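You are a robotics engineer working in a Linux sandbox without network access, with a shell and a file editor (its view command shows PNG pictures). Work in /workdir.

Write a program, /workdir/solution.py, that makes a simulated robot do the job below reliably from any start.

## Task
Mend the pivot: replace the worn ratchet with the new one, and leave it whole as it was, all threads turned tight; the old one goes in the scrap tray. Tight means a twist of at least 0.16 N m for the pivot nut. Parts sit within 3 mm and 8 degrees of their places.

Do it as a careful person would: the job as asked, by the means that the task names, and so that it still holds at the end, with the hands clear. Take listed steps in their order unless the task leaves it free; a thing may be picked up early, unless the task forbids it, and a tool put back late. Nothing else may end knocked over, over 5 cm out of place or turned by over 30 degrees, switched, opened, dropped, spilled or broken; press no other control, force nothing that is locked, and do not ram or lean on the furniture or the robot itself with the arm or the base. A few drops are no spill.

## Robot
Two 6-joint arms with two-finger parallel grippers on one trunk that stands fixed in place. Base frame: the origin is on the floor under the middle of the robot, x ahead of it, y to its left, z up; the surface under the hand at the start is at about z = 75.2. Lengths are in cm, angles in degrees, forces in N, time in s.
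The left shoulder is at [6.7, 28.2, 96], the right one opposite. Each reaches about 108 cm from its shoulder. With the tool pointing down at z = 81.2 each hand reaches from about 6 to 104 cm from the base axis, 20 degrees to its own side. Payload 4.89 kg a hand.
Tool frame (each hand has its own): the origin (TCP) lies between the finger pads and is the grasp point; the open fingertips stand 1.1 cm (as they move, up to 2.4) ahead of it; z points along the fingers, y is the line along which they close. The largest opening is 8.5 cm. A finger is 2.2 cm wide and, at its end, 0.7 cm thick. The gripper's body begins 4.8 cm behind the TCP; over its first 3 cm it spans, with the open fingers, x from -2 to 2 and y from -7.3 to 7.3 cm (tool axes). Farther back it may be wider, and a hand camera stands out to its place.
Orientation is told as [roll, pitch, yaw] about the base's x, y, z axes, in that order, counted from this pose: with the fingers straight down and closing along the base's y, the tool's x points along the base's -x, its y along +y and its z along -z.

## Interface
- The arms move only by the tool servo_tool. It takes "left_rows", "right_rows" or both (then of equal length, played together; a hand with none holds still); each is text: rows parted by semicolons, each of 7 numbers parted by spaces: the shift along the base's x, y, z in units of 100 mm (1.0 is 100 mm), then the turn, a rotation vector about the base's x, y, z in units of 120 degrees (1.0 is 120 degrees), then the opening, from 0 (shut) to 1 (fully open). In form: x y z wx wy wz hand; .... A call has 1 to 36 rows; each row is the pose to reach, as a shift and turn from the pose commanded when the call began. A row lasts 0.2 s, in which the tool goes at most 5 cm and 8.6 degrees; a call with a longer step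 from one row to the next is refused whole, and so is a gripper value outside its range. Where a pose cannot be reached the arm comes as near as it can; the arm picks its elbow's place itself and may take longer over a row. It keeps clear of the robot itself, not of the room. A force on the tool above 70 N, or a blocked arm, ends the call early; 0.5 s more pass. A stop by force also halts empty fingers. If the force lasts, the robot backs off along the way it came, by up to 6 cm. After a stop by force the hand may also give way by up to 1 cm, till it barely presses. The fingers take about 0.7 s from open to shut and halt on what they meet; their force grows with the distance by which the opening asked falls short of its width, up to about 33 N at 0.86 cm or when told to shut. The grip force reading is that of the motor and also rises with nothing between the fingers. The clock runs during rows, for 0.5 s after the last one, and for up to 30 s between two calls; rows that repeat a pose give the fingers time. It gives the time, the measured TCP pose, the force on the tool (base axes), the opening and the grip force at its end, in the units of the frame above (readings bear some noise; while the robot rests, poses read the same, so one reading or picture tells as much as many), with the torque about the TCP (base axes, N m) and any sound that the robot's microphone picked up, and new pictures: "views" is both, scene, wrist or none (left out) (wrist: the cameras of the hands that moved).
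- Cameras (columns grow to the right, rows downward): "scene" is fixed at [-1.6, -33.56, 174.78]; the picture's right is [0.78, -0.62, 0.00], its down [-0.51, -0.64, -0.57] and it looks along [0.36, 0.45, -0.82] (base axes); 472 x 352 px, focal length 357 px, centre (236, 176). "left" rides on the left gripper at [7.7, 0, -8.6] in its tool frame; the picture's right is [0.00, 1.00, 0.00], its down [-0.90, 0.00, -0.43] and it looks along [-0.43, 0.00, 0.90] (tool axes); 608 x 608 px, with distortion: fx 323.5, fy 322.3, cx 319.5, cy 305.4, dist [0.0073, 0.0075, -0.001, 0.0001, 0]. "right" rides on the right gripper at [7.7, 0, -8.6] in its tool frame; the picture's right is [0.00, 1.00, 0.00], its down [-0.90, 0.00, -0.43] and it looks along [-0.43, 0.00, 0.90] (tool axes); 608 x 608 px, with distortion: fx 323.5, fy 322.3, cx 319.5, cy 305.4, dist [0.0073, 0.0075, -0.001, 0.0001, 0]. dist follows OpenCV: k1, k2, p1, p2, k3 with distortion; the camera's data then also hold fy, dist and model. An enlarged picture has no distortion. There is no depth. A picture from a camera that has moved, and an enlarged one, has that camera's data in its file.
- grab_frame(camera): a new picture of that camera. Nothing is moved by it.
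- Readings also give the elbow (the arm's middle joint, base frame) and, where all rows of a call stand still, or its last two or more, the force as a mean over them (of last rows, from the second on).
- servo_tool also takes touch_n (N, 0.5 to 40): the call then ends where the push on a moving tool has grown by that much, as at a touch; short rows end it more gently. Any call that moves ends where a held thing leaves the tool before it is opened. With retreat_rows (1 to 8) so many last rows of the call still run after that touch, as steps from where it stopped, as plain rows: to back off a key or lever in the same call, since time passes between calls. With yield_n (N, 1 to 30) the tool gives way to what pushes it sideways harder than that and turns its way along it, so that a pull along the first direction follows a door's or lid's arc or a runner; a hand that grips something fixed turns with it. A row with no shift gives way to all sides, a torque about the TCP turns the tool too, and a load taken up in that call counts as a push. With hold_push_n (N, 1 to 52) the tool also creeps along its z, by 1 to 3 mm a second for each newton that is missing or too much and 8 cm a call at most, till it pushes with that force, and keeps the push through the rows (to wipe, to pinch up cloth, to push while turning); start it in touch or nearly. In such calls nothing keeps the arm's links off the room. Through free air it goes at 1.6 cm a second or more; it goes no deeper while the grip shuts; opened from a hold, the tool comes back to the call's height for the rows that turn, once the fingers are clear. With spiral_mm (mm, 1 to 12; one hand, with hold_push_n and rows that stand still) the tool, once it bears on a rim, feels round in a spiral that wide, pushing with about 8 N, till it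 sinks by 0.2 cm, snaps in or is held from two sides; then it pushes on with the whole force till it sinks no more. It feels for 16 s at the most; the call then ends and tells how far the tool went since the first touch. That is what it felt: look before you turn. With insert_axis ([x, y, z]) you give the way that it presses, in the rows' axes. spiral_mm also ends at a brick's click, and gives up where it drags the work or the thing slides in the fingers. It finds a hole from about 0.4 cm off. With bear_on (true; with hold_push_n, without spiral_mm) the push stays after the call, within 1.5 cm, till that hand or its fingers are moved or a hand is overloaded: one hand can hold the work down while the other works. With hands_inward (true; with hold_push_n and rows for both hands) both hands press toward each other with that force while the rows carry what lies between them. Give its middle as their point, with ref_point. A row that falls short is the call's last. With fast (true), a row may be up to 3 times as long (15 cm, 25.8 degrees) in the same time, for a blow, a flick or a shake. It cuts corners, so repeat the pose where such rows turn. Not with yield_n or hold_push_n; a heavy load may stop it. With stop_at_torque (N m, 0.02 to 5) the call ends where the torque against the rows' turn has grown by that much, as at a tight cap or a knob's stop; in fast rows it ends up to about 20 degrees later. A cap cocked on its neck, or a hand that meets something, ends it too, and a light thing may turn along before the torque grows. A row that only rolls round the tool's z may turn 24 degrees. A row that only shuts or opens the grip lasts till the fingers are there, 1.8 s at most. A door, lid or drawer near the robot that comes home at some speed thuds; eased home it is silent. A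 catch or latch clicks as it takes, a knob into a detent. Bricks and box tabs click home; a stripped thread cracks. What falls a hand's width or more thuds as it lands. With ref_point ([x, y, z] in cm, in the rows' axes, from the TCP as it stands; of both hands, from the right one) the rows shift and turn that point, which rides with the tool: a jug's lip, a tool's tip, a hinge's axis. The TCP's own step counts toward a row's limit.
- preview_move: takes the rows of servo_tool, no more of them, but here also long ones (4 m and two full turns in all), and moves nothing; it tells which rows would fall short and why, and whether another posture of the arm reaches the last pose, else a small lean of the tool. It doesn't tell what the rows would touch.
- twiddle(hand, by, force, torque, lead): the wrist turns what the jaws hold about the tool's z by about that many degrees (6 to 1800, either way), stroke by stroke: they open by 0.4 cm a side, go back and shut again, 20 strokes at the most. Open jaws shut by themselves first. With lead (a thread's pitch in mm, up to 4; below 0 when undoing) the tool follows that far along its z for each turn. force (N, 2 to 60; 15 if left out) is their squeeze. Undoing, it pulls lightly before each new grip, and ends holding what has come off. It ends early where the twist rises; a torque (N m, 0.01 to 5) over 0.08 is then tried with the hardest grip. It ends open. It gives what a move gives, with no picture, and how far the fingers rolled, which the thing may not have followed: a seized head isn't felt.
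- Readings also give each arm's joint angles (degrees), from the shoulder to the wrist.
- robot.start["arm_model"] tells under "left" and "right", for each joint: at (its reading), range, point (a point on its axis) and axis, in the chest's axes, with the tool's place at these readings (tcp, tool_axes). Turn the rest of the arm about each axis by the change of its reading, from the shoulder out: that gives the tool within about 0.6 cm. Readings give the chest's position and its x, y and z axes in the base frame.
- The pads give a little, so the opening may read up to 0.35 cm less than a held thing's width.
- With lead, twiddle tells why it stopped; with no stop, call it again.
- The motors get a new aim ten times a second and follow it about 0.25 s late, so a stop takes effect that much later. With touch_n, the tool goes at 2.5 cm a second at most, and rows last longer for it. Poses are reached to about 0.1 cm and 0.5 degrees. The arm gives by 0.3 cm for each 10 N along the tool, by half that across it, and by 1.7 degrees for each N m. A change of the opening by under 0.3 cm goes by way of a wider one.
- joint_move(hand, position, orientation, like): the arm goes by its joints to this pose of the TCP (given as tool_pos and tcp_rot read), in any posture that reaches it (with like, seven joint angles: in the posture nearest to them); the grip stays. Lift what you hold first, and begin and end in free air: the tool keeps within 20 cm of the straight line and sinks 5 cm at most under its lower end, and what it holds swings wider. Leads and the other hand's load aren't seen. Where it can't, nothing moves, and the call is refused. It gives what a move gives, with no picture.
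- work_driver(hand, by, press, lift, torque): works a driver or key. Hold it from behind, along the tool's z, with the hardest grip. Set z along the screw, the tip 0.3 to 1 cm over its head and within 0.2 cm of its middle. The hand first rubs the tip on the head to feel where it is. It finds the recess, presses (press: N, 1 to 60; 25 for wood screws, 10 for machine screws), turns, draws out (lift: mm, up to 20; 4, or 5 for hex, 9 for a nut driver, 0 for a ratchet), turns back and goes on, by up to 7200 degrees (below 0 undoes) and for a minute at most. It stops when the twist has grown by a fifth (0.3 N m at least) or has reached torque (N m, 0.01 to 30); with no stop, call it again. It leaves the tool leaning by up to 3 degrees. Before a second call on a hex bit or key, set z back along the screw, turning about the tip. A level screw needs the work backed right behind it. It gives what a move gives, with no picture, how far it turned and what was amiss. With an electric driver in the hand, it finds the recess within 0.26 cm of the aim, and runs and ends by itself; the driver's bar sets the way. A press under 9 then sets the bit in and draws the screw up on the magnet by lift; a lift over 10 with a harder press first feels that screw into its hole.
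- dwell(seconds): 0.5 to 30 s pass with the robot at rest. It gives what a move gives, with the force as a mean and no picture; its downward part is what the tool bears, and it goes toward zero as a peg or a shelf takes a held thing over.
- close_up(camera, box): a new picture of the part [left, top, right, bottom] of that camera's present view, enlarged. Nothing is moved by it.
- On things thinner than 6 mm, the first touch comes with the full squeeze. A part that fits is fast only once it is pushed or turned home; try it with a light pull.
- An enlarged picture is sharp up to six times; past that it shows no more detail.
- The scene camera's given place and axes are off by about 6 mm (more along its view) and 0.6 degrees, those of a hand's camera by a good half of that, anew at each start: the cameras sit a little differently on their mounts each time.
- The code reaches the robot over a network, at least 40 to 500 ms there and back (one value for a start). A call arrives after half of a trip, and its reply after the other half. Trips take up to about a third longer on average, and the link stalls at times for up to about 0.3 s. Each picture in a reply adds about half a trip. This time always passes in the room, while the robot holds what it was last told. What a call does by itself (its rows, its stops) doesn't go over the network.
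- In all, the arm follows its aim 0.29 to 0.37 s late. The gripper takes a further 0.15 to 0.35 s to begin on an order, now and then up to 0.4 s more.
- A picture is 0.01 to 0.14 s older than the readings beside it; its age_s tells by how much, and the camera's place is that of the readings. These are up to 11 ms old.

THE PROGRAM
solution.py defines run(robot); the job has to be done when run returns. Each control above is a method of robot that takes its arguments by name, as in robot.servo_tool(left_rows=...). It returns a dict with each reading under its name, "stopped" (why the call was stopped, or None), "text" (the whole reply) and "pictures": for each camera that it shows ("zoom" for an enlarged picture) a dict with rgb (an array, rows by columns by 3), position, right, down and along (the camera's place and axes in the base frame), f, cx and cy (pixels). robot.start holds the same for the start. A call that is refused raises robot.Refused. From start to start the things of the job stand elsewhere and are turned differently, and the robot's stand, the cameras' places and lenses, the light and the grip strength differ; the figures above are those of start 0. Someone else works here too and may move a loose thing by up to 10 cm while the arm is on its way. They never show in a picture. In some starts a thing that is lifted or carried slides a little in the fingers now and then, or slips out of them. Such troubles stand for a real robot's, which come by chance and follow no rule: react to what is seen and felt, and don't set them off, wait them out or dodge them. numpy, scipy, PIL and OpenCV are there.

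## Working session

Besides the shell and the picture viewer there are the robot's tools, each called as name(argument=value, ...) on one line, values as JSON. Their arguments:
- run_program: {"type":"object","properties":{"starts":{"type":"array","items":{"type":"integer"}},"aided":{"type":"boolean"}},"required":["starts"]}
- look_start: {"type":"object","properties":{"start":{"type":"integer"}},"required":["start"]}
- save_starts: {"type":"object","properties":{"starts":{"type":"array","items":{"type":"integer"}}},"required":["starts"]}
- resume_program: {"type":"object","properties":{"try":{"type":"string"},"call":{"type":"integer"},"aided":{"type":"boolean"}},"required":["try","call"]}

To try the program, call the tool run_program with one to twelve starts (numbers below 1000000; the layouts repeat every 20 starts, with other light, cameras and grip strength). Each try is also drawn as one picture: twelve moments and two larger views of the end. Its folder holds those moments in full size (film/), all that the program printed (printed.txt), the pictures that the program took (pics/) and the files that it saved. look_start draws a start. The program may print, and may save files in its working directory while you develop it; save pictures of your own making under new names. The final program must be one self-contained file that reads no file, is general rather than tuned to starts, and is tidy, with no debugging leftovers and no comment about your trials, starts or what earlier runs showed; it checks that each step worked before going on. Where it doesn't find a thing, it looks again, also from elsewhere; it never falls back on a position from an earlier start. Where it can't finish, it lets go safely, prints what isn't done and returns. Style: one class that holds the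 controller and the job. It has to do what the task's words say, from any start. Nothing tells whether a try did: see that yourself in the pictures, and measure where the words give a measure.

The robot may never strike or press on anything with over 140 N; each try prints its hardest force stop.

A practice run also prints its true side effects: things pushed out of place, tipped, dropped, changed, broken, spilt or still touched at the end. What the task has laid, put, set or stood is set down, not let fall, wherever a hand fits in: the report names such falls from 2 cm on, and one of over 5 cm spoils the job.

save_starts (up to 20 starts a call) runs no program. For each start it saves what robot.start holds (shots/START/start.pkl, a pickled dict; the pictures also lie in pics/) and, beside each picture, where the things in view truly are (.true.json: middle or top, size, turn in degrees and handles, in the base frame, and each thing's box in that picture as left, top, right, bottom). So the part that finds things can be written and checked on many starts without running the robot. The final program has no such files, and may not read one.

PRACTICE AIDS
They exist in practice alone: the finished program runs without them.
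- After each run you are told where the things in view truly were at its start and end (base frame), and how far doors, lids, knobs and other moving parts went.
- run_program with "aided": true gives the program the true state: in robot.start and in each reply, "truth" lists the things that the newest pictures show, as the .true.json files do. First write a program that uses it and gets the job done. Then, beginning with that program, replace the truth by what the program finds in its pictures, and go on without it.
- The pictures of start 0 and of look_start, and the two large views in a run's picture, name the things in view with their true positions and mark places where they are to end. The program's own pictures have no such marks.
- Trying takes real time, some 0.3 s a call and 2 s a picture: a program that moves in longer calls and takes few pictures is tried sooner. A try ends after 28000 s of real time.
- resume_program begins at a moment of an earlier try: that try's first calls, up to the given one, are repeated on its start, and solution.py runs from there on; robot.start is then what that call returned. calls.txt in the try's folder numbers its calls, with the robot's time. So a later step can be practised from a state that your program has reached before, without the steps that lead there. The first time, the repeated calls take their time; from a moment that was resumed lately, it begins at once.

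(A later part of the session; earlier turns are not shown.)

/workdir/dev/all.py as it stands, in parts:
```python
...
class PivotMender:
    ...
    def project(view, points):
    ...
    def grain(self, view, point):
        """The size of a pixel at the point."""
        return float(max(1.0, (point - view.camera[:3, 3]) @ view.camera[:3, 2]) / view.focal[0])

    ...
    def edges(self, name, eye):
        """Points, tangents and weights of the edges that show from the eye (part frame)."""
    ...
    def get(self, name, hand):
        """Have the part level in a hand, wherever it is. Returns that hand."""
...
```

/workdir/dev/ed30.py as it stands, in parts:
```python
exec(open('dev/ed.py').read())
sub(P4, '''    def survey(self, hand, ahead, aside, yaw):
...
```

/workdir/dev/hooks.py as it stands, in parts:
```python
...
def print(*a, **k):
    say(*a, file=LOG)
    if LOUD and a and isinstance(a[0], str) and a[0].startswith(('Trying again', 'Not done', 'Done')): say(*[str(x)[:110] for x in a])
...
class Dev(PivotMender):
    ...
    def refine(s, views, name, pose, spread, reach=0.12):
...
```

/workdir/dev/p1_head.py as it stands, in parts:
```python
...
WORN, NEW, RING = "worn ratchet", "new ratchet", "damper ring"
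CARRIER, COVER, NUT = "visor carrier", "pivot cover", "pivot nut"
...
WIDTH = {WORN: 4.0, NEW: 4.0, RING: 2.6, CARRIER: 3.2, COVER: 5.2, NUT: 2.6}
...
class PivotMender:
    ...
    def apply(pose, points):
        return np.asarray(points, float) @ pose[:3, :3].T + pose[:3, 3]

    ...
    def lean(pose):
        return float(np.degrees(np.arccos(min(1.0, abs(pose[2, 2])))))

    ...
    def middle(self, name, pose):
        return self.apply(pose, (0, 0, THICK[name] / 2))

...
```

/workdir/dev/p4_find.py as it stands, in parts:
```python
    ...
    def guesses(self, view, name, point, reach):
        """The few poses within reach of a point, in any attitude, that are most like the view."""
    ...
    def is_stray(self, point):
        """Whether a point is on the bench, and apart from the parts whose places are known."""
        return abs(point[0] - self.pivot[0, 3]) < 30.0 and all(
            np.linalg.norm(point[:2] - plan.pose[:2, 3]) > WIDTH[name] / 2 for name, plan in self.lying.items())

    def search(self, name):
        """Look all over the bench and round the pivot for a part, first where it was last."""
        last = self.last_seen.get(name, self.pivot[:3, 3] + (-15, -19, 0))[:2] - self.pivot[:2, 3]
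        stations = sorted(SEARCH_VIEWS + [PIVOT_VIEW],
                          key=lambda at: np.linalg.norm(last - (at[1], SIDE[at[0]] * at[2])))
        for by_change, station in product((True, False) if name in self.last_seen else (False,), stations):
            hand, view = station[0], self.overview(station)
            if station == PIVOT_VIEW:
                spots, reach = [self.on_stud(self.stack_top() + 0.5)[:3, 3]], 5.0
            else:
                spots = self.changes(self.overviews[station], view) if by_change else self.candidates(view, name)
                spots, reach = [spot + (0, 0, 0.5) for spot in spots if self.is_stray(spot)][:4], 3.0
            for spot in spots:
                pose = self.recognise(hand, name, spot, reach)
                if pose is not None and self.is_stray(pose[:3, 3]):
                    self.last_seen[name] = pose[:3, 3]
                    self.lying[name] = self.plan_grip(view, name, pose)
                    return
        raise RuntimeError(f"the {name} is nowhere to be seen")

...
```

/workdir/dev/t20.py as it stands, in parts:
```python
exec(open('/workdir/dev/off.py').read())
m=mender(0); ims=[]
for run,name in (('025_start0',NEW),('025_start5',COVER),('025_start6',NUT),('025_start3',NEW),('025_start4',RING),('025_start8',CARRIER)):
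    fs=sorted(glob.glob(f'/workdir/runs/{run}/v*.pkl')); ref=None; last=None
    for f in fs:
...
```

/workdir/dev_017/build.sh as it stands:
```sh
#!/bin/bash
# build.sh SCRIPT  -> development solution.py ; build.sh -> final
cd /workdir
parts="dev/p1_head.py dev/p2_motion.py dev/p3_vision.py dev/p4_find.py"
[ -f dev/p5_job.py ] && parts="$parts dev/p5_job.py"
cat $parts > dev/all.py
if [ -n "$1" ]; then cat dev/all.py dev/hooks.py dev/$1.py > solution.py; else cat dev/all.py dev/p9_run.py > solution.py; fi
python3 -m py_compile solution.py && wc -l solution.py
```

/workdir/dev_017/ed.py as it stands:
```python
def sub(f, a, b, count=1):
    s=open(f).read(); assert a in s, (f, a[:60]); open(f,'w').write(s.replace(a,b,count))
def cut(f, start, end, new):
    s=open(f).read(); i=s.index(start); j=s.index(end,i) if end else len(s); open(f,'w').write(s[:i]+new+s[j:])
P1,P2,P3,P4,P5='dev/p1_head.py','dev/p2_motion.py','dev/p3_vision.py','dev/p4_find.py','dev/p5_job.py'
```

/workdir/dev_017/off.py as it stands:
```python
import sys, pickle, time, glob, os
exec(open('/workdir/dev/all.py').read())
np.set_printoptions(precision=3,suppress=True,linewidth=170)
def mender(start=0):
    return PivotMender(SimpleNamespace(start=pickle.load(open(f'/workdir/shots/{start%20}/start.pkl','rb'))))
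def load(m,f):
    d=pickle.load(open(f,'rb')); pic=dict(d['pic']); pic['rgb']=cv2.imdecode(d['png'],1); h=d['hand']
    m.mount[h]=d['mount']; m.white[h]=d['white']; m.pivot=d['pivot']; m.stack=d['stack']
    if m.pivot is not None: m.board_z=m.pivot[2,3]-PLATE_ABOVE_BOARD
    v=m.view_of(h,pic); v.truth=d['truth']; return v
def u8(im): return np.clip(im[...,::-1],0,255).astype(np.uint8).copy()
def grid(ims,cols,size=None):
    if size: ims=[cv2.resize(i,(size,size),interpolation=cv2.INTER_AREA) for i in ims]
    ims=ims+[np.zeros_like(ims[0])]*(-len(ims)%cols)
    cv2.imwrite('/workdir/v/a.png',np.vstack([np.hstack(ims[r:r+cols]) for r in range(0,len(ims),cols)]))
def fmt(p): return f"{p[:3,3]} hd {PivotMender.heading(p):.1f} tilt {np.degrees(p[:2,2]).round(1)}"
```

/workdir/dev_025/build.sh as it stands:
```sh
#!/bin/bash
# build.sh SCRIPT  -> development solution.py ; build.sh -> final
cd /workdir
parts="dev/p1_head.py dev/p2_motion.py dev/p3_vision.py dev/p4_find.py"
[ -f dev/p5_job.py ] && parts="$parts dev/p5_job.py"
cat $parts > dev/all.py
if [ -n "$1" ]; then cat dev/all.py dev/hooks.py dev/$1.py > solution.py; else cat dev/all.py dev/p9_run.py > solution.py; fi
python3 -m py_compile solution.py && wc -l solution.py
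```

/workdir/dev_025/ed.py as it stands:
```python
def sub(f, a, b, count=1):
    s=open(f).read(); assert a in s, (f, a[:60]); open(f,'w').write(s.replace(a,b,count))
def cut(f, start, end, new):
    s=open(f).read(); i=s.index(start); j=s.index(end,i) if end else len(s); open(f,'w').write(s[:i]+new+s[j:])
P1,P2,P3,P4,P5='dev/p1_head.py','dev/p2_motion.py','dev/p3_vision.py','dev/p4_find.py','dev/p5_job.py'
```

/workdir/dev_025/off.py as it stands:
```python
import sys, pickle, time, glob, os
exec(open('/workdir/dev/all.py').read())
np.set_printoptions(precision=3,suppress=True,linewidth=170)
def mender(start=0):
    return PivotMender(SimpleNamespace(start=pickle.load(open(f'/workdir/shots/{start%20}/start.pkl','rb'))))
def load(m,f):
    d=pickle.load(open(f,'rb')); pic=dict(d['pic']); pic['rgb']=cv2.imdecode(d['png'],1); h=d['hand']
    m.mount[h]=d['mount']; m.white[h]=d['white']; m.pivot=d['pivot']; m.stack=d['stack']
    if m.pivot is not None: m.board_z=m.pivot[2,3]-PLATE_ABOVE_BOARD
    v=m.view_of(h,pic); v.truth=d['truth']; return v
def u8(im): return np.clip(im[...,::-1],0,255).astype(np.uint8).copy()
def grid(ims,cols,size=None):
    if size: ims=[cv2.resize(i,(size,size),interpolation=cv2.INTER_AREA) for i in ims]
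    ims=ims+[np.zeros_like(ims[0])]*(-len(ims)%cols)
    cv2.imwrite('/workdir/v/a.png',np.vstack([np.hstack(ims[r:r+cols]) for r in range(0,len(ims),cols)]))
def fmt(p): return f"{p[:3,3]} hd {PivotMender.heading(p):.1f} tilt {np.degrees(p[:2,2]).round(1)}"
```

View /workdir/v/a.png

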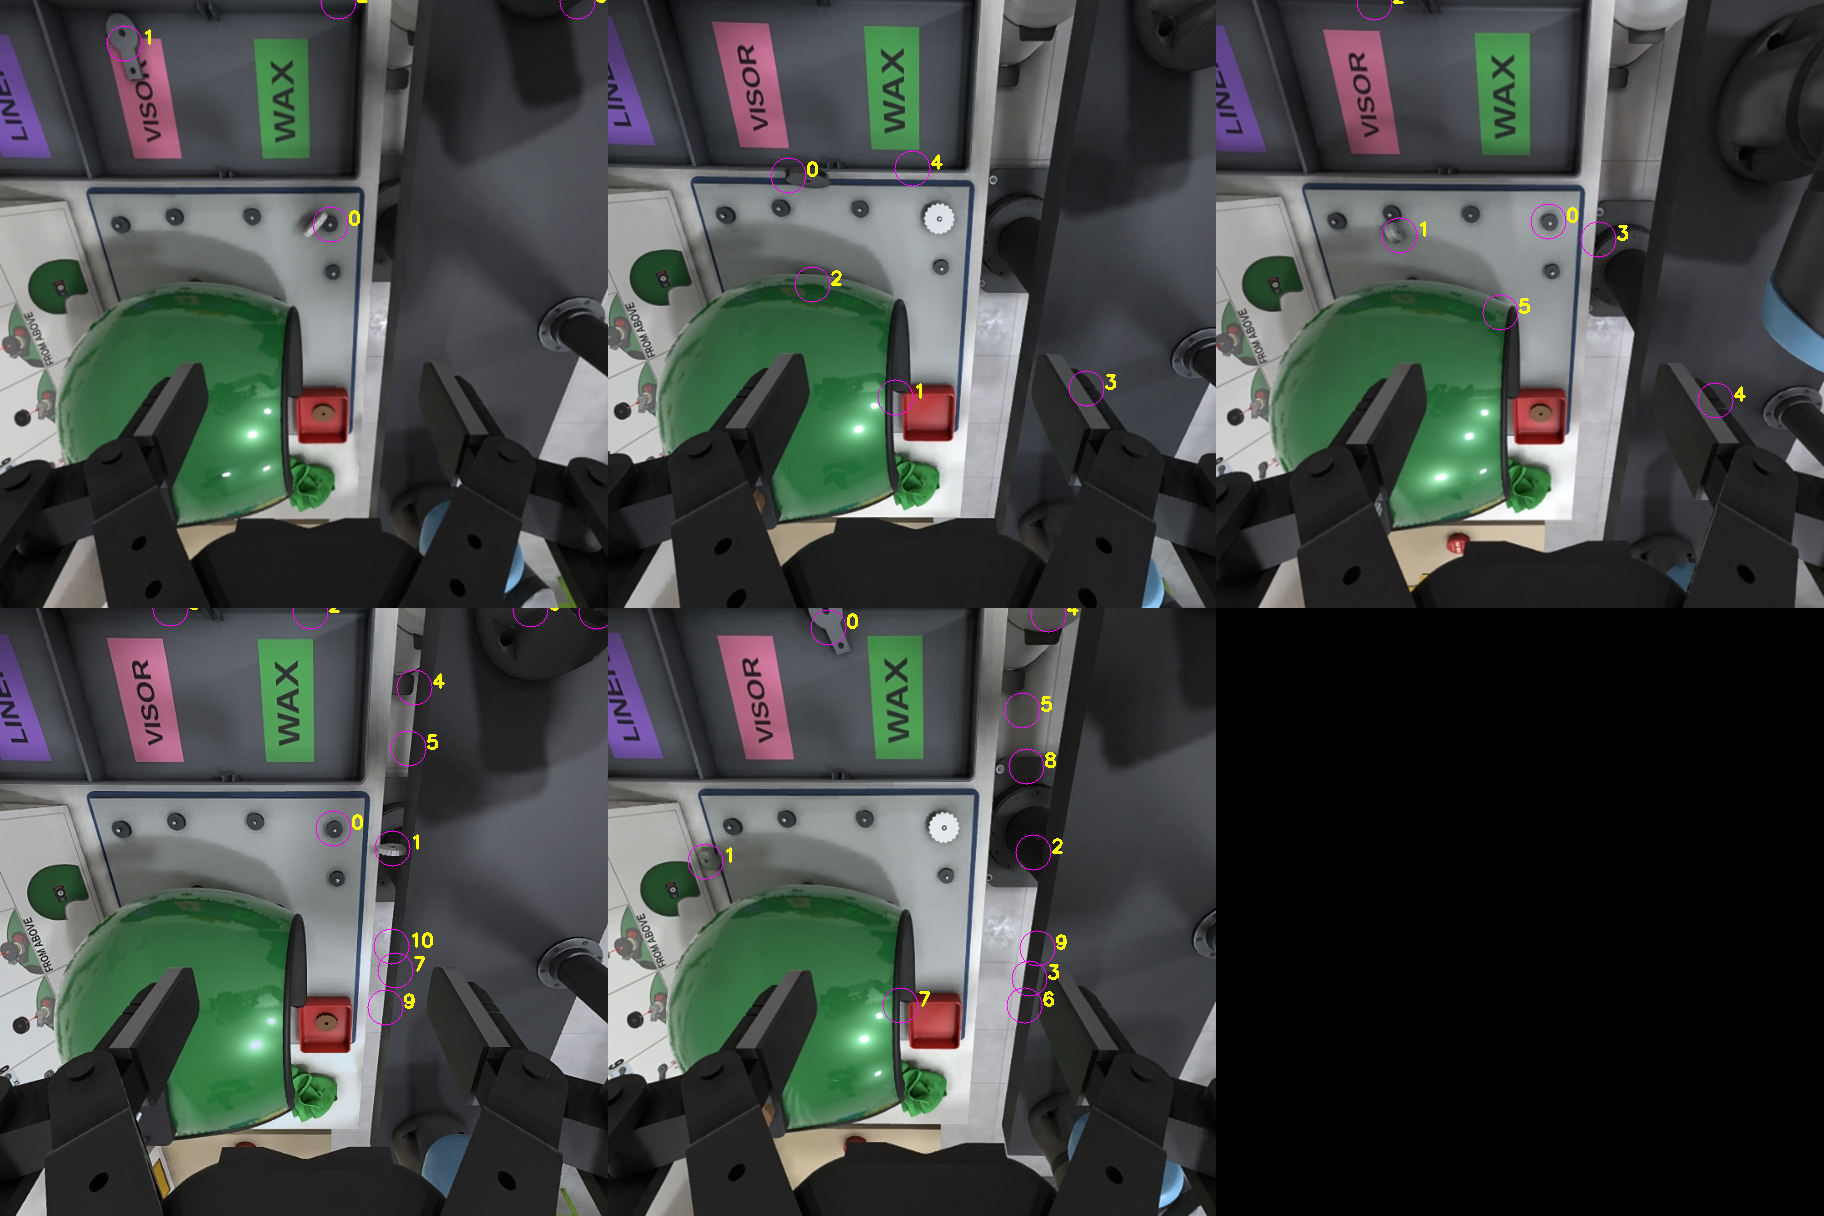

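```bash
cd /workdir; python3 - <<'E'
exec(open('dev/ed.py').read())
sub(P4, "if self.is_stray(spot)][:4], 3.0", "if self.is_stray(spot)][:4], WIDTH[name] / 2 + 2.0")
E
dev/build.sh s2
cat > dev/t21.py <<'E'
exec(open('/workdir/dev/off.py').read())
m=mender(0); ims=[]
for run,name in (('025_start0',NEW),('025_start5',COVER),('025_start6',NUT),('025_start3',NEW),('025_start7',CARRIER),('025_start8',CARRIER),('025_start1',WORN),('025_start9',NUT),('025_start11',RING),('027_start23',NUT)):
    fs=sorted(glob.glob(f'/workdir/runs/{run}/v*.pkl')); best=None
    for f in fs[-70:]:
        d=pickle.load(open(f,'rb')); tr=d['truth'].get(name)
        if not tr or d['pivot'] is None or not (5<tr['tilt']<175): continue
        v=load(m,f); c=np.array(tr['centre']); u=m.project(v,c); g=m.grain(v,c)
        if (u>3/g).all() and (u<np.array([608,608 if d['pic']['f']>400 else 380])-3/g).all() and (best is None or g<=best[0]*1.1): best=(g,f,c,tr['tilt'])
    if best is None: print(run,'none'); continue
    g,f,c,tilt=best; v=load(m,f); t=time.time(); gs=m.guesses(v,name,c+(1,1,0),WIDTH[name]/2+2)
    rs=sorted([m.refine([v],name,p,(1,1,.3,8,8,8 if name in (NEW,CARRIER) else .01),0.25) for p in gs],key=lambda e:-e[0])
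    print(run,name,f[-8:],'grain',round(g,3),'truth',c,tilt,'t',round(time.time()-t,1),[(round(s,2),(m.middle(name,p)-c).round(1).tolist(),round(m.lean(p))) for s,p in rs[:3]])
    u=m.project(v,c); k=400/(9/g); A=np.array([[k,0,200-k*u[0]],[0,k,200-k*u[1]]]); im=cv2.warpAffine(u8(v.image),A,(400,400))
    for s,p in rs[:1]:
        for q in m.project(v,m.apply(p,m.edges(name,m.apply(np.linalg.inv(p),v.camera[:3,3]))[0])): cv2.circle(im,tuple(int(x) for x in A@[*q,1]),1,(255,0,255),-1)
    cv2.putText(im,run[4:]+' '+name,(5,20),0,.6,(0,255,255),2); ims.append(im)
grid(ims,5)
E
python3 dev/t21.py
```

```text
1647 solution.py
025_start0 new ratchet v331.pkl grain 0.023 truth [ 28.  -14.2  77.7] 90 t 2.8 [(0.39, [0.2, -0.5, -0.4], 33)]
025_start5 pivot cover v614.pkl grain 0.123 truth [ 47.3 -23.9  78. ] 66 t 0.9 [(0.89, [5.5, -0.2, -0.0], 86), (0.89, [5.4, -0.3, 0.2], 86), (0.58, [5.8, 0.2, -0.8], 81)]
025_start6 pivot nut v290.pkl grain 0.023 truth [ 51.8 -27.6  77. ] 90 t 1.0 [(0.63, [-0.1, 0.1, 0.2], 90), (0.6, [0.1, -0.1, 0.9], 87), (0.39, [0.4, -2.3, -0.6], 19)]
025_start3 new ratchet v747.pkl grain 0.022 truth [ 17.9 -16.2  76.2] 92 t 2.9 [(0.75, [4.1, 2.8, 2.7], 89), (0.75, [4.1, 5.2, 2.7], 89), (0.4, [1.7, 0.3, 0.9], 89)]
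025_start7 visor carrier v628.pkl grain 0.03 truth [ 38.3 -48.9  76.3] 90 t 14.3 [(0.79, [5.1, 1.9, 1.6], 69), (0.7, [4.3, 2.2, 1.0], 68), (0.66, [2.7, -0.8, 0.1], 80)]
025_start8 visor carrier v632.pkl grain 0.029 truth [ 42.8 -34.7  77.8] 50 t 12.3 [(0.75, [0.0, -0.8, 0.8], 50), (0.44, [2.2, 0.9, 2.7], 74), (0.43, [2.2, -2.8, -0.2], 82)]
025_start1 worn ratchet v412.pkl grain 0.023 truth [37.7 11.5 77.6] 123 t 1.4 [(0.66, [-0.1, -0.1, -0.6], 58), (0.46, [0.3, -0.2, -0.3], 40), (0.36, [0.1, 0.0, -0.2], 33)]
025_start9 pivot nut v409.pkl grain 0.011 truth [ 49.3 -47.2  75.8] 12 t 1.6 [(0.73, [-0.1, -0.0, -0.1], 9), (0.71, [-0.1, -0.0, -0.1], 9), (0.71, [-0.1, -0.1, -0.0], 11)]
025_start11 none
027_start23 pivot nut v329.pkl grain 0.013 truth [ 42.9   0.  106.9] 38 t 1.5 [(0.79, [-0.0, -0.0, 0.2], 40), (0.79, [-0.0, -0.1, 0.3], 40), (0.48, [-0.0, -0.3, 0.4], 10)]
```

View /workdir/v/a.png

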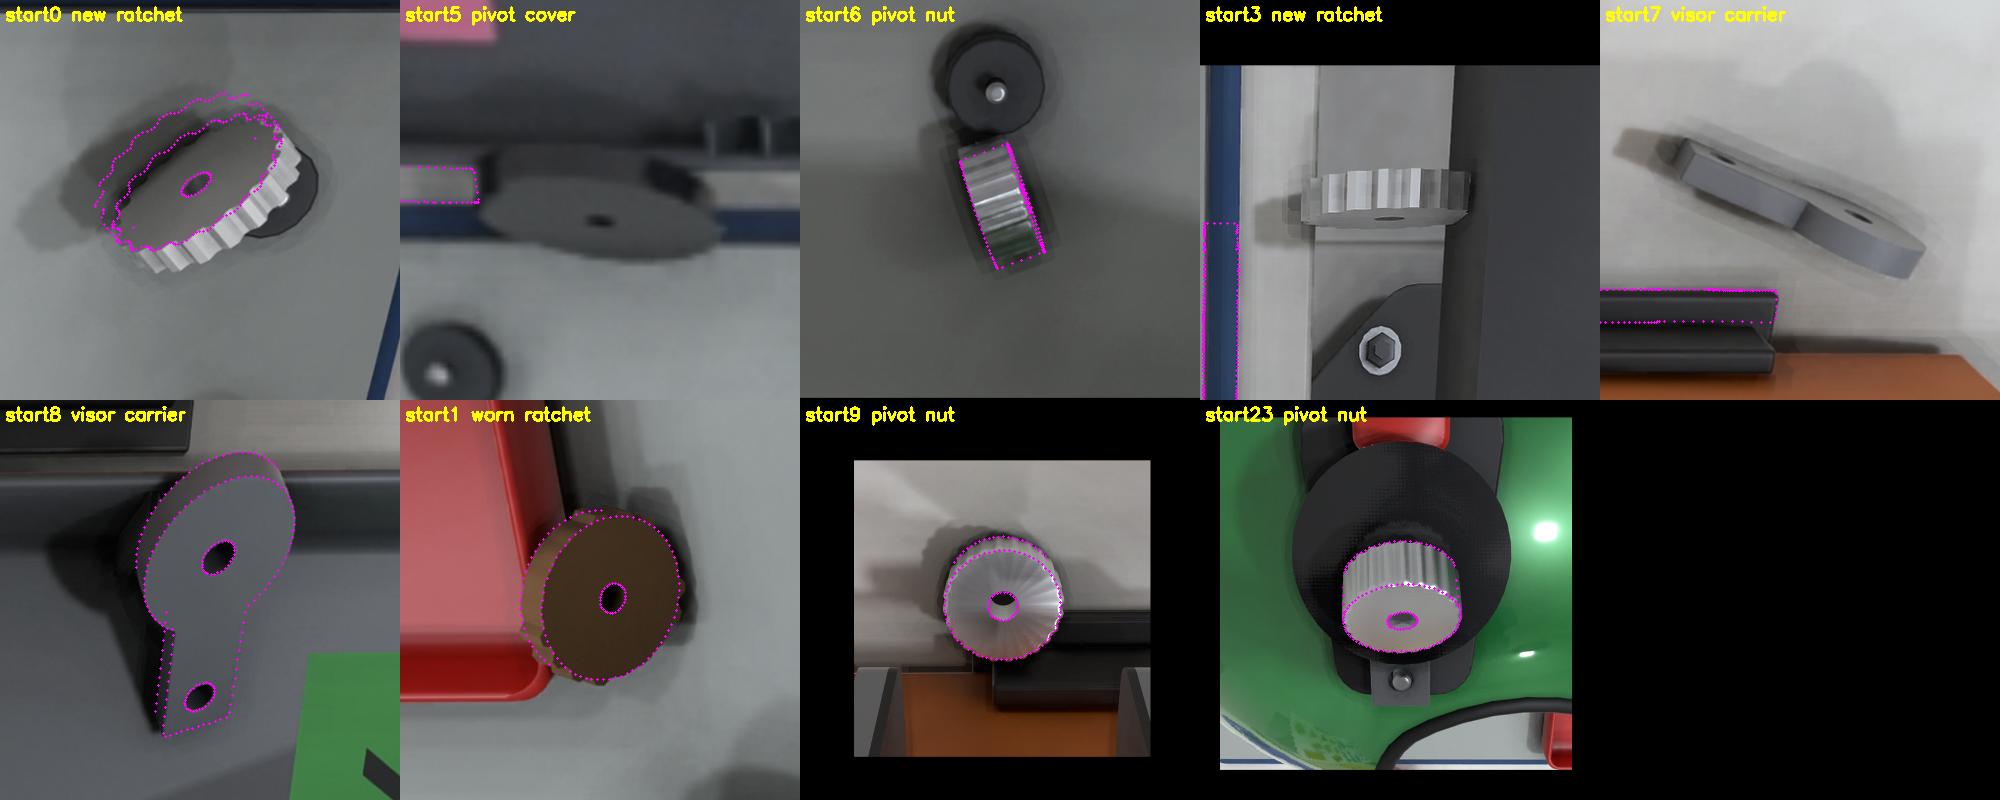

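```bash
cd /workdir; ls; ls dev | head -100; wc -l dev/p*.py; cat dev/build.sh
```

```text
__pycache__
dev
dev_016
dev_017
dev_025
pics
runs
shots
solution.py
start0
v
all.py
base.py
build.sh
drops.py
e1.py
e2.py
e3.py
e4.py
e5.py
e6.py
ed.py
ed28.py
ed29.py
ed30.py
final_026.py
hooks.py
lg.sh
mont.py
off.py
p1_head.py
p2_motion.py
p3_vision.py
p4_find.py
p5_job.py
p9_run.py
s1.py
s2.py
s3.py
s4.py
s5.py
s6.py
s7.py
s8.py
t1.py
t10.py
t11.py
t12.py
t13.py
t14.py
t15.py
t16.py
t17.py
t18.py
t19.py
t2.py
t20.py
t21.py
t3.py
t4.py
t5.py
t6.py
t7.py
t8.py
t9.py
  231 dev/p1_head.py
  182 dev/p2_motion.py
  310 dev/p3_vision.py
  416 dev/p4_find.py
  398 dev/p5_job.py
    4 dev/p9_run.py
 1541 total
#!/bin/bash
# build.sh SCRIPT  -> development solution.py ; build.sh -> final
cd /workdir
parts="dev/p1_head.py dev/p2_motion.py dev/p3_vision.py dev/p4_find.py"
[ -f dev/p5_job.py ] && parts="$parts dev/p5_job.py"
cat $parts > dev/all.py
if [ -n "$1" ]; then cat dev/all.py dev/hooks.py dev/$1.py > solution.py; else cat dev/all.py dev/p9_run.py > solution.py; fi
python3 -m py_compile solution.py && wc -l solution.py
```

```bash
cd /workdir; cat dev/p1_head.py dev/p2_motion.py
```

```text
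"""Replace the worn ratchet in the visor pivot of a helmet.

The stack on the stud is taken off part by part and laid on the bench, the worn
ratchet goes into the scrap tray, and the stack is built up again on the new one.
Lengths are in cm, angles in degrees, and poses are 4 x 4 frames.

Pivot frame: origin where the stud meets its plate, z up the stud, x toward the
guide pin. Part frame: origin at the bottom of the bore, z up, x along the tab.
"""
from itertools import product
from types import SimpleNamespace

import cv2
import numpy as np
from scipy.ndimage import maximum_filter, maximum_filter1d
from scipy.optimize import least_squares
from scipy.spatial import cKDTree
from scipy.spatial.transform import Rotation

WORN, NEW, RING = "worn ratchet", "new ratchet", "damper ring"
CARRIER, COVER, NUT = "visor carrier", "pivot cover", "pivot nut"
POSTS = "stud and guide pin"

# The parts: width across the grip, thickness, bore radius, height of the seat on the stud.
WIDTH = {WORN: 4.0, NEW: 4.0, RING: 2.6, CARRIER: 3.2, COVER: 5.2, NUT: 2.6}
THICK = {WORN: 0.7, NEW: 0.7, RING: 0.6, CARRIER: 0.7, COVER: 0.7, NUT: 1.1}
BORE = {WORN: 0.35, NEW: 0.35, RING: 0.35, CARRIER: 0.35, COVER: 0.35, NUT: 0.33}
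SEAT = {WORN: 0.0, NEW: 0.0, RING: 0.7, CARRIER: 1.3, COVER: 2.0, NUT: 2.7}
TEETH, TOOTH_DEPTH = 18, 0.155
TAB_LENGTH, TAB_WIDTH = 4.1, 1.6
EXTENT = {name: TAB_LENGTH if name == CARRIER else width / 2 for name, width in WIDTH.items()}
STUD_RADIUS, STUD_SHOULDER, STUD_TOP, STUD_TIP_RADIUS = 0.3, 3.38, 3.62, 0.19
PIN_RADIUS, PIN_TOP, PIN_OFFSET = 0.25, 2.1, 3.3
PAWL_OFFSET, PAWL_TOP = 3.0, 0.9
THREAD_PITCH = 0.1
NUT_FACE, NUT_FLATS, NUT_CLEARANCE = 45.0, 2.4, 0.25
NUT_TORQUE = 0.26

# The bench.
TABLE_Z = 75.2
BOARD_ABOVE_TABLE = 0.6
PLATE_ABOVE_BOARD = 27.25
CARRY_HEIGHT = 8.0
TRAY_FLOOR, TRAY_RIM, TRAY_SIZE = 0.4, 2.8, (11.0, 9.0)
# Boxes round the leaflet and the wall at the bench's end, as corners counted from the pivot.
FIXTURES = np.array([[(21, -21, -30), (40, 21, 0)], [(-60, -120, -30), (60, -78, 60)]], float)

# The robot.
SIDE = {"right": -1.0, "left": 1.0}
POINTING_DOWN = np.diag([-1.0, 1.0, -1.0])
FULL_OPENING = 8.5
TIP_REACH = ([0, 2, 3, 4, 5, 6, 7, 8.5], [2.40, 2.40, 2.34, 2.24, 2.09, 1.89, 1.61, 1.08])
CAMERA_PLACE = np.array([7.7, 0.0, -8.6])
CAMERA_AXES = np.array([[0.0, -0.9033, -0.429], [1.0, 0.0, 0.0], [0.0, -0.429, 0.9033]])
WRIST_BACK, WRIST_STEP, WRIST_ASIDE = 24.2, 10.0, 13.4
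YAW_LIMIT, WRIST_RANGE = 110.0, 160.0
FINGER_WIDTH, TIP_CLEARANCE = 2.2, 0.06
RUN_IN, ASKEW, STEEP = 11.0, 7.0, 35.0
SLANTS = (0.0, 12.0, 22.0, 30.0, 36.0)
ARM_STIFFNESS = 33.0
TRIES, STROKES = 12, 10
ASKED_STOPS = ("as much as was asked", "by the amount asked")
# Yaw of the tool, and where the nut lies in the tool frame.
CALIBRATION_VIEWS = [(0, (0, 0, 7)), (-90, (0, 0, 4.5)), (-60, (7, 5, 4.5)), (0, (7, -5, 4.5)),
                     (45, (-2, 0, 13)), (90, (6, 0, 4.5)), (90, (0, 0, 4.5))]
# Where a hand looks over the bench from: ahead of the pivot, and out to its own side.
PARKING_VIEW = {"right": (8, 54), "left": (2, 20)}
PIVOT_VIEW = ("right", 0, -1)
SEARCH_VIEWS = ([("left", *place) for place in ((-4, 34), (6, 22), (-15, 19), (-20, 2))]
                + [("right", *place) for place in ((14, 56), (-8, 56), (-4, 36), (6, 22), (-20, 2), (-15, 19))])


class PivotMender:
    """Controller, vision and job."""

    def __init__(self, robot):
        self.robot = robot
        self.reading = dict(robot.start)
        self.lens = {hand: robot.start["pictures"][hand] for hand in SIDE}
        self.white = {hand: self.white_of(self.lens[hand]["rgb"]) for hand in SIDE}
        self.mount = {hand: self.frame(CAMERA_PLACE, CAMERA_AXES) for hand in SIDE}
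        self.offset = {hand: np.zeros(3) for hand in SIDE}
        self.aim = {hand: self.tool(hand) for hand in SIDE}
        self.opening = {hand: FULL_OPENING for hand in SIDE}
        self.held = {hand: None for hand in SIDE}
        self.hold = {hand: np.eye(4) for hand in SIDE}
        self.worker, self.scrapper = "right", "left"
        self.nut_height = SEAT[NUT]
        self.pivot = None
        self.board_z = TABLE_Z + BOARD_ABOVE_TABLE
        self.stack = [WORN, RING, CARRIER, COVER, NUT]
        self.lying = {}
        self.last_seen = {}
        self.failed_grips = []
        self.overviews = {}
        self.bench = {}
        self.sighted_by = None

    # ------------------------------------------------------------------ geometry

    @staticmethod
    def frame(position=(0, 0, 0), axes=None, yaw=0.0):
        pose = np.eye(4)
        pose[:3, :3] = Rotation.from_euler("z", yaw, degrees=True).as_matrix()
        if axes is not None:
            pose[:3, :3] = pose[:3, :3] @ Rotation.from_matrix(axes).as_matrix()
        pose[:3, 3] = position
        return pose

    def tool_frame(self, position, yaw, pitch=0.0, roll=0.0):
        turn = Rotation.from_euler("xy", [roll, pitch], degrees=True).as_matrix()
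        return self.frame(position, turn @ POINTING_DOWN, yaw)

    def nudged(self, pose, step):
        """The pose shifted by step[:3] and turned by step[3:], in its own axes."""
        return pose @ self.frame(step[:3], Rotation.from_rotvec(step[3:], degrees=True).as_matrix())

    def aimed(self, point, spot, yaw, pitch=0.0, roll=0.0):
        """The tool pose that has the point at that spot of the tool frame."""
        return self.tool_frame(point, yaw, pitch, roll) @ self.frame(-np.asarray(spot, float))

    @staticmethod
    def apply(pose, points):
        return np.asarray(points, float) @ pose[:3, :3].T + pose[:3, 3]

    @staticmethod
    def heading(pose):
        return float(np.degrees(np.arctan2(pose[1, 0], pose[0, 0])))

    @staticmethod
    def lean(pose):
        return float(np.degrees(np.arccos(min(1.0, abs(pose[2, 2])))))

    @staticmethod
    def wrap(angle, period=360.0):
        return (angle + period / 2) % period - period / 2

    @staticmethod
    def angles(tool):
        return Rotation.from_matrix(tool[:3, :3] @ POINTING_DOWN).as_euler("xyz", degrees=True)

    @staticmethod
    def tip(opening):
        """How far the fingertips stand ahead of the TCP."""
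        return float(np.interp(opening, *TIP_REACH))

    def middle(self, name, pose):
        return self.apply(pose, (0, 0, THICK[name] / 2))

    def body(self, name, pose):
        """Points round both faces of a part."""
        rim = self.rim(name)
        return self.apply(pose, np.vstack([rim, rim * [1, 1, 0]]))

    def on_stud(self, height):
        return self.pivot @ self.frame((0, 0, height))

    def stack_top(self):
        return sum(THICK[name] for name in self.stack)

    def travel_z(self):
        if self.pivot is None:
            return self.board_z + PLATE_ABOVE_BOARD + 15.0
        return self.pivot[2, 3] + SEAT[NUT] + THICK[NUT] + 5.0

    def helmet_hull(self):
        """Points on a convex hull of the helmet, and the height of its widest part."""
        around, along = np.meshgrid(np.linspace(0, 2 * np.pi, 120), np.linspace(-13.3, 14.0, 60))
        girth = np.sqrt(1 - (along / np.where(along < 0, 13.31, 23.0)) ** 2)
        girth = np.vstack([girth, girth[-1] * np.linspace(0, 1, 16)[:, None]])
        along = np.vstack([along, np.repeat(along[-1:], 16, axis=0)])
        around = around[:1]
        points = np.stack([14.3 * girth * np.cos(around) - 0.25, along,
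                           12.3 * girth * np.sin(around) - 12.5], axis=-1).reshape(-1, 3)
        level = self.frame(self.pivot[:3, 3], yaw=self.heading(self.pivot))
        return self.apply(level, points), self.pivot[2, 3] - 12.5

    def arm_balls(self, hand, places, turn, opening):
        """Centres and radii of balls that cover the arm's end, with the TCP at each place."""
        spread = 4.0 + 0.1 * opening
        gripper = np.array(
            [(0, side * (opening / 2 + 0.4), z, 1.2) for side in (-1, 1) for z in (1, -1)]
            + [(0, side * (spread - inward), z, 2.3) for side in (-1, 1)
               for inward, z in ((0.8, -3), (0, -5.5), (0.5, -8))]
            + [(0, 0, z, 4.1) for z in np.arange(-8, -29, -2.5)]
            + [(7.7, 0, -9.5, 2.8), (4.5, 0, -11.5, 2.2), (0, 0, 1.5, min(opening / 2, 2.6))]
            + [(*self.hold[hand][:3, 3], EXTENT[name]) for name in [self.held[hand]] if name])
        centres = [places + turn @ ball[:3] for ball in gripper]
        radii = list(gripper[:, 3])

        wrist = places - WRIST_BACK * turn[:, 2]
        base = np.add(self.robot.start["arm_model"][hand]["point"][0], self.reading["chest position"])
        reach = wrist[:, :2] - base[:2]
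        bearing = np.arctan2(reach[:, 1], reach[:, 0]) + SIDE[hand] * np.arcsin(
            np.minimum(1.0, WRIST_ASIDE / np.linalg.norm(reach, axis=1)))
        ahead = np.stack([np.cos(bearing), np.sin(bearing), 0 * bearing], axis=1)
        outward = SIDE[hand] * np.cross([0, 0, 1], ahead)
        back = -SIDE[hand] * np.cross(turn[:, 2], outward)
        back /= np.linalg.norm(back, axis=1, keepdims=True)
        knuckle = wrist + WRIST_STEP * back
        links = [wrist + back * WRIST_STEP / 2] + [knuckle + outward * d for d in np.arange(-2, 10, 2.5)]
        forearm = [knuckle + outward * WRIST_ASIDE + d * ([0, 0, 0.5] - 0.85 * ahead) for d in (0, 3, 6, 9)]
        radii += [4.7] * len(links) + [7.2] * len(forearm)
        return np.array(centres + links + forearm), np.array(radii)[:, None]

    def helmet_gaps(self, centres, radii):
        """The gap between the helmet and the arm, for each of its places."""
        hull, widest = self.helmet_hull()
        distance, nearest = cKDTree(hull).query(centres)
        middle = np.append(self.pivot[:2, 3], widest)
        inside = ((centres - hull[nearest]) * (hull[nearest] - middle)).sum(axis=-1) < 0
        return (np.where(inside, -distance, distance) - radii).min(axis=0)

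    def room(self, hand, tool, opening):
        """The least gap to the helmet or a fixture on the way down and then in along the tool to that pose."""
        run_in = tool[:3, 3] - np.outer(np.linspace(0, RUN_IN, 9), tool[:3, 2])
        above = run_in[-1] + np.outer(np.arange(1.5, 24, 1.5), (0, 0, 1))
        centres, radii = self.arm_balls(hand, np.vstack([run_in, above]), tool[:3, :3], opening)
        gaps = [np.linalg.norm(centres - np.clip(centres, *box), axis=-1) - radii
                for box in FIXTURES + self.pivot[:3, 3]]
        return float(min(np.min(gaps), self.helmet_gaps(centres, radii).min()))

    def lowered(self, hand, tool):
        """The tool pose straight over or under this one that carries a part lowest in safety."""
        name, ahead = self.held[hand], self.hold[hand][2, 3]
        levels = np.arange(self.travel_z(), self.board_z + CARRY_HEIGHT + ahead, -0.5)
        places = np.column_stack([np.tile(tool[:2, 3], (len(levels), 1)), levels])
        clear = self.helmet_gaps(*self.arm_balls(hand, places, tool[:3, :3], WIDTH[name])) > 1.5
        if np.linalg.norm(tool[:2, 3] - self.pivot[:2, 3]) < EXTENT[name] + 4.0:
            clear &= levels > self.pivot[2, 3] + STUD_TOP + 0.8 + ahead
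        return self.frame(places[max(np.cumprod(clear).sum() - 1, 0)], tool[:3, :3])

    # ------------------------------------------------------------------ motion

    def call(self, control, **arguments):
        try:
            reply = getattr(self.robot, control)(**arguments)
        except self.robot.Refused as refusal:
            raise RuntimeError(f"the robot refused: {refusal}") from refusal
        self.reading.update(reply)
        return reply

    def tool(self, hand):
        roll, pitch, yaw = self.reading[f"{hand}_tcp_rot"]
        return self.tool_frame(self.offset[hand] + self.reading[f"{hand}_tool_pos"], yaw, pitch, roll)

    def wound(self, hand):
        """How far the wrist is turned from the middle of its range, anticlockwise from above."""
        return SIDE[hand] * self.reading[f"{hand}_joint angles"][6]

    @staticmethod
    def step_between(origin, pose):
        turn = Rotation.from_matrix(pose[:3, :3] @ origin[:3, :3].T)
        return np.append(pose[:3, 3] - origin[:3, 3], turn.as_rotvec(degrees=True))

    def stepped(self, pose, step):
        turn = Rotation.from_rotvec(step[3:], degrees=True).as_matrix()
        return self.frame(pose[:3, 3] + step[:3], turn @ pose[:3, :3])

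    def send(self, hand, steps, **options):
        """Run rows, each a shift and a turn. Returns whether a touch or a twist ended them.

        The arm scatters round its aim, so rows are counted from an estimate of that aim,
        which follows the readings slowly, and not from the last reading."""
        steps = np.asarray(steps, float)
        rows = np.column_stack([steps / [10, 10, 10, 120, 120, 120],
                                np.full(len(steps), self.opening[hand] / FULL_OPENING)])
        text = ";".join(" ".join(f"{value:.5f}" for value in row) for row in rows)
        stopped = self.call("servo_tool", **{f"{hand}_rows": text}, **options)["stopped"]
        if self.held[hand]:
            self.last_seen[self.held[hand]] = self.tool(hand)[:3, 3]
        aim = self.stepped(self.aim[hand], steps[-1])
        miss = self.step_between(aim, self.tool(hand))
        if stopped or np.linalg.norm(miss[:3]) > 0.6 or np.linalg.norm(miss[3:]) > 3.0:
            aim = self.tool(hand)
        elif steps.any() and np.linalg.norm(self.reading[f"{hand}_ft_force"]) < 2.0:
            aim = self.stepped(aim, 0.25 * miss)
        self.aim[hand] = aim
        if stopped and not any(words in stopped for words in ASKED_STOPS):
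            raise RuntimeError(stopped)
        return bool(stopped)

    def slide(self, hand, shift, pace, **options):
        """Shift the tool at pace cm a row. Returns whether a touch ended the move."""
        count = int(np.clip(np.ceil(np.linalg.norm(shift) / pace), 1, 36))
        return self.send(hand, np.linspace(np.zeros(6), np.append(shift, np.zeros(3)), count + 1)[1:], **options)

    def rise(self, hand, height, pace=3.0, **options):
        return self.slide(hand, (0, 0, height), pace, **options)

    def line(self, hand, goal, pace):
        """Tool poses on the way to the goal, at most pace cm and 7 degrees apart."""
        first, last = (np.append(pose[:3, 3], self.angles(pose)) for pose in (self.aim[hand], goal))
        wound_yaw = self.wound(hand) - SIDE[hand] * self.reading[f"{hand}_joint angles"][0]
        first[5] = wound_yaw + self.wrap(first[5] - wound_yaw)
        count = max(np.linalg.norm(last[:3] - first[:3]) / pace, np.linalg.norm(last[3:] - first[3:]) / 7.0, 1)
        return [self.tool_frame(step[:3], step[5], step[4], step[3])
                for step in np.linspace(first, last, int(np.ceil(count)) + 1)[1:]]

    def follow(self, hand, poses, **options):
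        """Pass through the poses, one a row. Returns whether a touch ended the move."""
        while poses:
            steps = np.array([self.step_between(self.aim[hand], pose) for pose in poses[:36]])
            count = max(1, np.cumprod(np.linalg.norm(steps[:, 3:], axis=1) < 168.0).sum())
            if self.send(hand, steps[:count], **options):
                return True
            if np.linalg.norm(self.tool(hand)[:3, 3] - poses[count - 1][:3, 3]) > 2.0:
                raise RuntimeError(f"the {hand} hand cannot go that way")
            poses = poses[count:]
        return False

    def move(self, hand, goal, pace=3.0, **options):
        """Go straight to the goal at pace cm a row. Returns whether a touch ended the move."""
        for _ in range(2):
            if self.follow(hand, self.line(hand, goal, pace), **options):
                return True
            if np.linalg.norm(self.tool(hand)[:3, 3] - goal[:3, 3]) < 0.4:
                return False
            self.aim[hand] = self.tool(hand)
        raise RuntimeError(f"the {hand} hand does not reach its goal")

    def set_fingers(self, hand, opening):
        self.opening[hand] = min(opening, FULL_OPENING)
        self.send(hand, np.zeros((1, 6)))

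    def travel(self, hand, goal):
        """Go to the goal, with the other hand out of the way."""
        for other in SIDE:
            if other != hand:
                self.rest(other)
        self.hop(hand, goal)

    def hop(self, hand, goal):
        """Go over the helmet to the goal; near the bench and in a tight place, go by touch."""
        step, level = self.step_between(self.tool(hand), goal), self.travel_z()
        if np.linalg.norm(np.cross(step[:3], goal[:3, 2])) > 2.0 or np.linalg.norm(step[3:]) > 5:
            if self.held[hand]:
                self.carry(hand, goal)
            else:
                self.withdraw(hand)
                if goal[2, 3] < level - 1.5:
                    self.move(hand, self.frame((0, 0, level - goal[2, 3])) @ goal)
        tight = goal[2, 3] < self.board_z + RUN_IN or goal[2, 3] < level - 8.0 and (
            self.lean(goal) > ASKEW or self.room(hand, goal, self.opening[hand]) < 2.5)
        if self.move(hand, goal, **({"pace": 1.0, "touch_n": 8.0} if tight else {})):
            raise RuntimeError(f"the {hand} hand met something on its way down")

    def carry(self, hand, goal):
        """Take the held part to over the goal without a halt, and low, so that it cannot fall far."""
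        if self.lean(self.aim[hand]) > ASKEW:
            self.withdraw(hand)
            self.move(hand, self.tool_frame(self.aim[hand][:3, 3], self.angles(self.aim[hand])[2]))
        track = [self.lowered(hand, pose) for pose in [self.aim[hand]] + self.line(hand, goal, 1.0)]
        for pose, level in zip(track, maximum_filter1d([pose[2, 3] for pose in track], 5)):
            pose[2, 3] = level
        track[0][2, 3] = max(track[0][2, 3], self.aim[hand][2, 3])
        track[-1][2, 3] = max(track[-1][2, 3], goal[2, 3])
        track.insert(0, self.aim[hand])
        steps = np.array([self.step_between(*pair) for pair in zip(track, track[1:])])
        rows = np.maximum(np.linalg.norm(steps[:, :3], axis=1) / 4.4, np.linalg.norm(steps[:, 3:], axis=1) / 8.0)
        rows[0] = np.ceil(rows[0] - 0.1)
        ends, poses = np.cumsum(rows), []
        for row in np.append(np.arange(1.0, ends[-1]), ends[-1]):
            leg = np.searchsorted(ends, row)
            poses.append(self.stepped(track[leg + 1], steps[leg] * (row - ends[leg]) / max(rows[leg], 1e-6)))
        self.follow(hand, poses)

    def withdraw(self, hand):
        """Lift a hand to the travelling level; a leaning one first backs out along its axis."""
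        tool = self.tool(hand)
        short = self.board_z + RUN_IN + 2.0 - tool[2, 3]
        if self.lean(tool) > ASKEW and short > 0.5:
            self.slide(hand, short * tool[:3, 2] / tool[2, 2], 1.5)
        short = self.travel_z() - self.tool(hand)[2, 3]
        if short > 1.5:
            self.rise(hand, short)

    def rest(self, hand):
        """Bring a hand to its own side, high over the bench."""
        middle = 0.0 if self.pivot is None else self.pivot[1, 3]
        aside = max(32.0, SIDE[hand] * middle + 28.0)
        here = self.tool(hand)[:3, 3]
        if SIDE[hand] * here[1] < aside - 2.0 or here[2] < self.travel_z() + 3.0:
            self.hop(hand, self.tool_frame((36.0, SIDE[hand] * aside, self.travel_z() + 8.0), 0.0))

    def grip(self, hand, name, pose):
        """Shut the fingers on a part that has that pose, and check that they hold it."""
        self.set_fingers(hand, 0.0)
        if not self.spans(hand, name, edgewise=self.lean(pose) > STEEP):
            self.set_fingers(hand, max(WIDTH[name], self.reading[f"{hand}_opening"]) + 1.0)
            raise RuntimeError(f"the fingers did not close on the {name}")
        self.held[hand] = name
        self.last_seen[name] = pose[:3, 3]
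        self.hold[hand] = np.linalg.inv(self.tool(hand)) @ pose
        self.hold[hand][1, 3] = 0.0

    def release(self, hand):
        self.set_fingers(hand, self.reading[f"{hand}_opening"] + 1.1)
        self.held[hand] = None

    def spans(self, hand, name, edgewise=False):
        """Whether the fingers stand as far apart as the part is wide or long, or else thick."""
        least = THICK[name] if edgewise else 0.9 * WIDTH[name]
        return least - 0.25 < self.reading[f"{hand}_opening"] < WIDTH[name] / 2 + EXTENT[name] + 0.35

    def holds(self, hand):
        """Whether the part that the hand took is still between its fingers."""
        return self.held[hand] is not None and self.spans(hand, self.held[hand], edgewise=True)

    def askew(self, hand):
        """Whether the held part sits in the fingers so that it cannot go on the stud."""
        name, hold = self.held[hand], self.hold[hand]
        return self.lean(hold) > ASKEW or not self.spans(hand, name) or name == CARRIER and abs(hold[1, 0]) > 0.5
```

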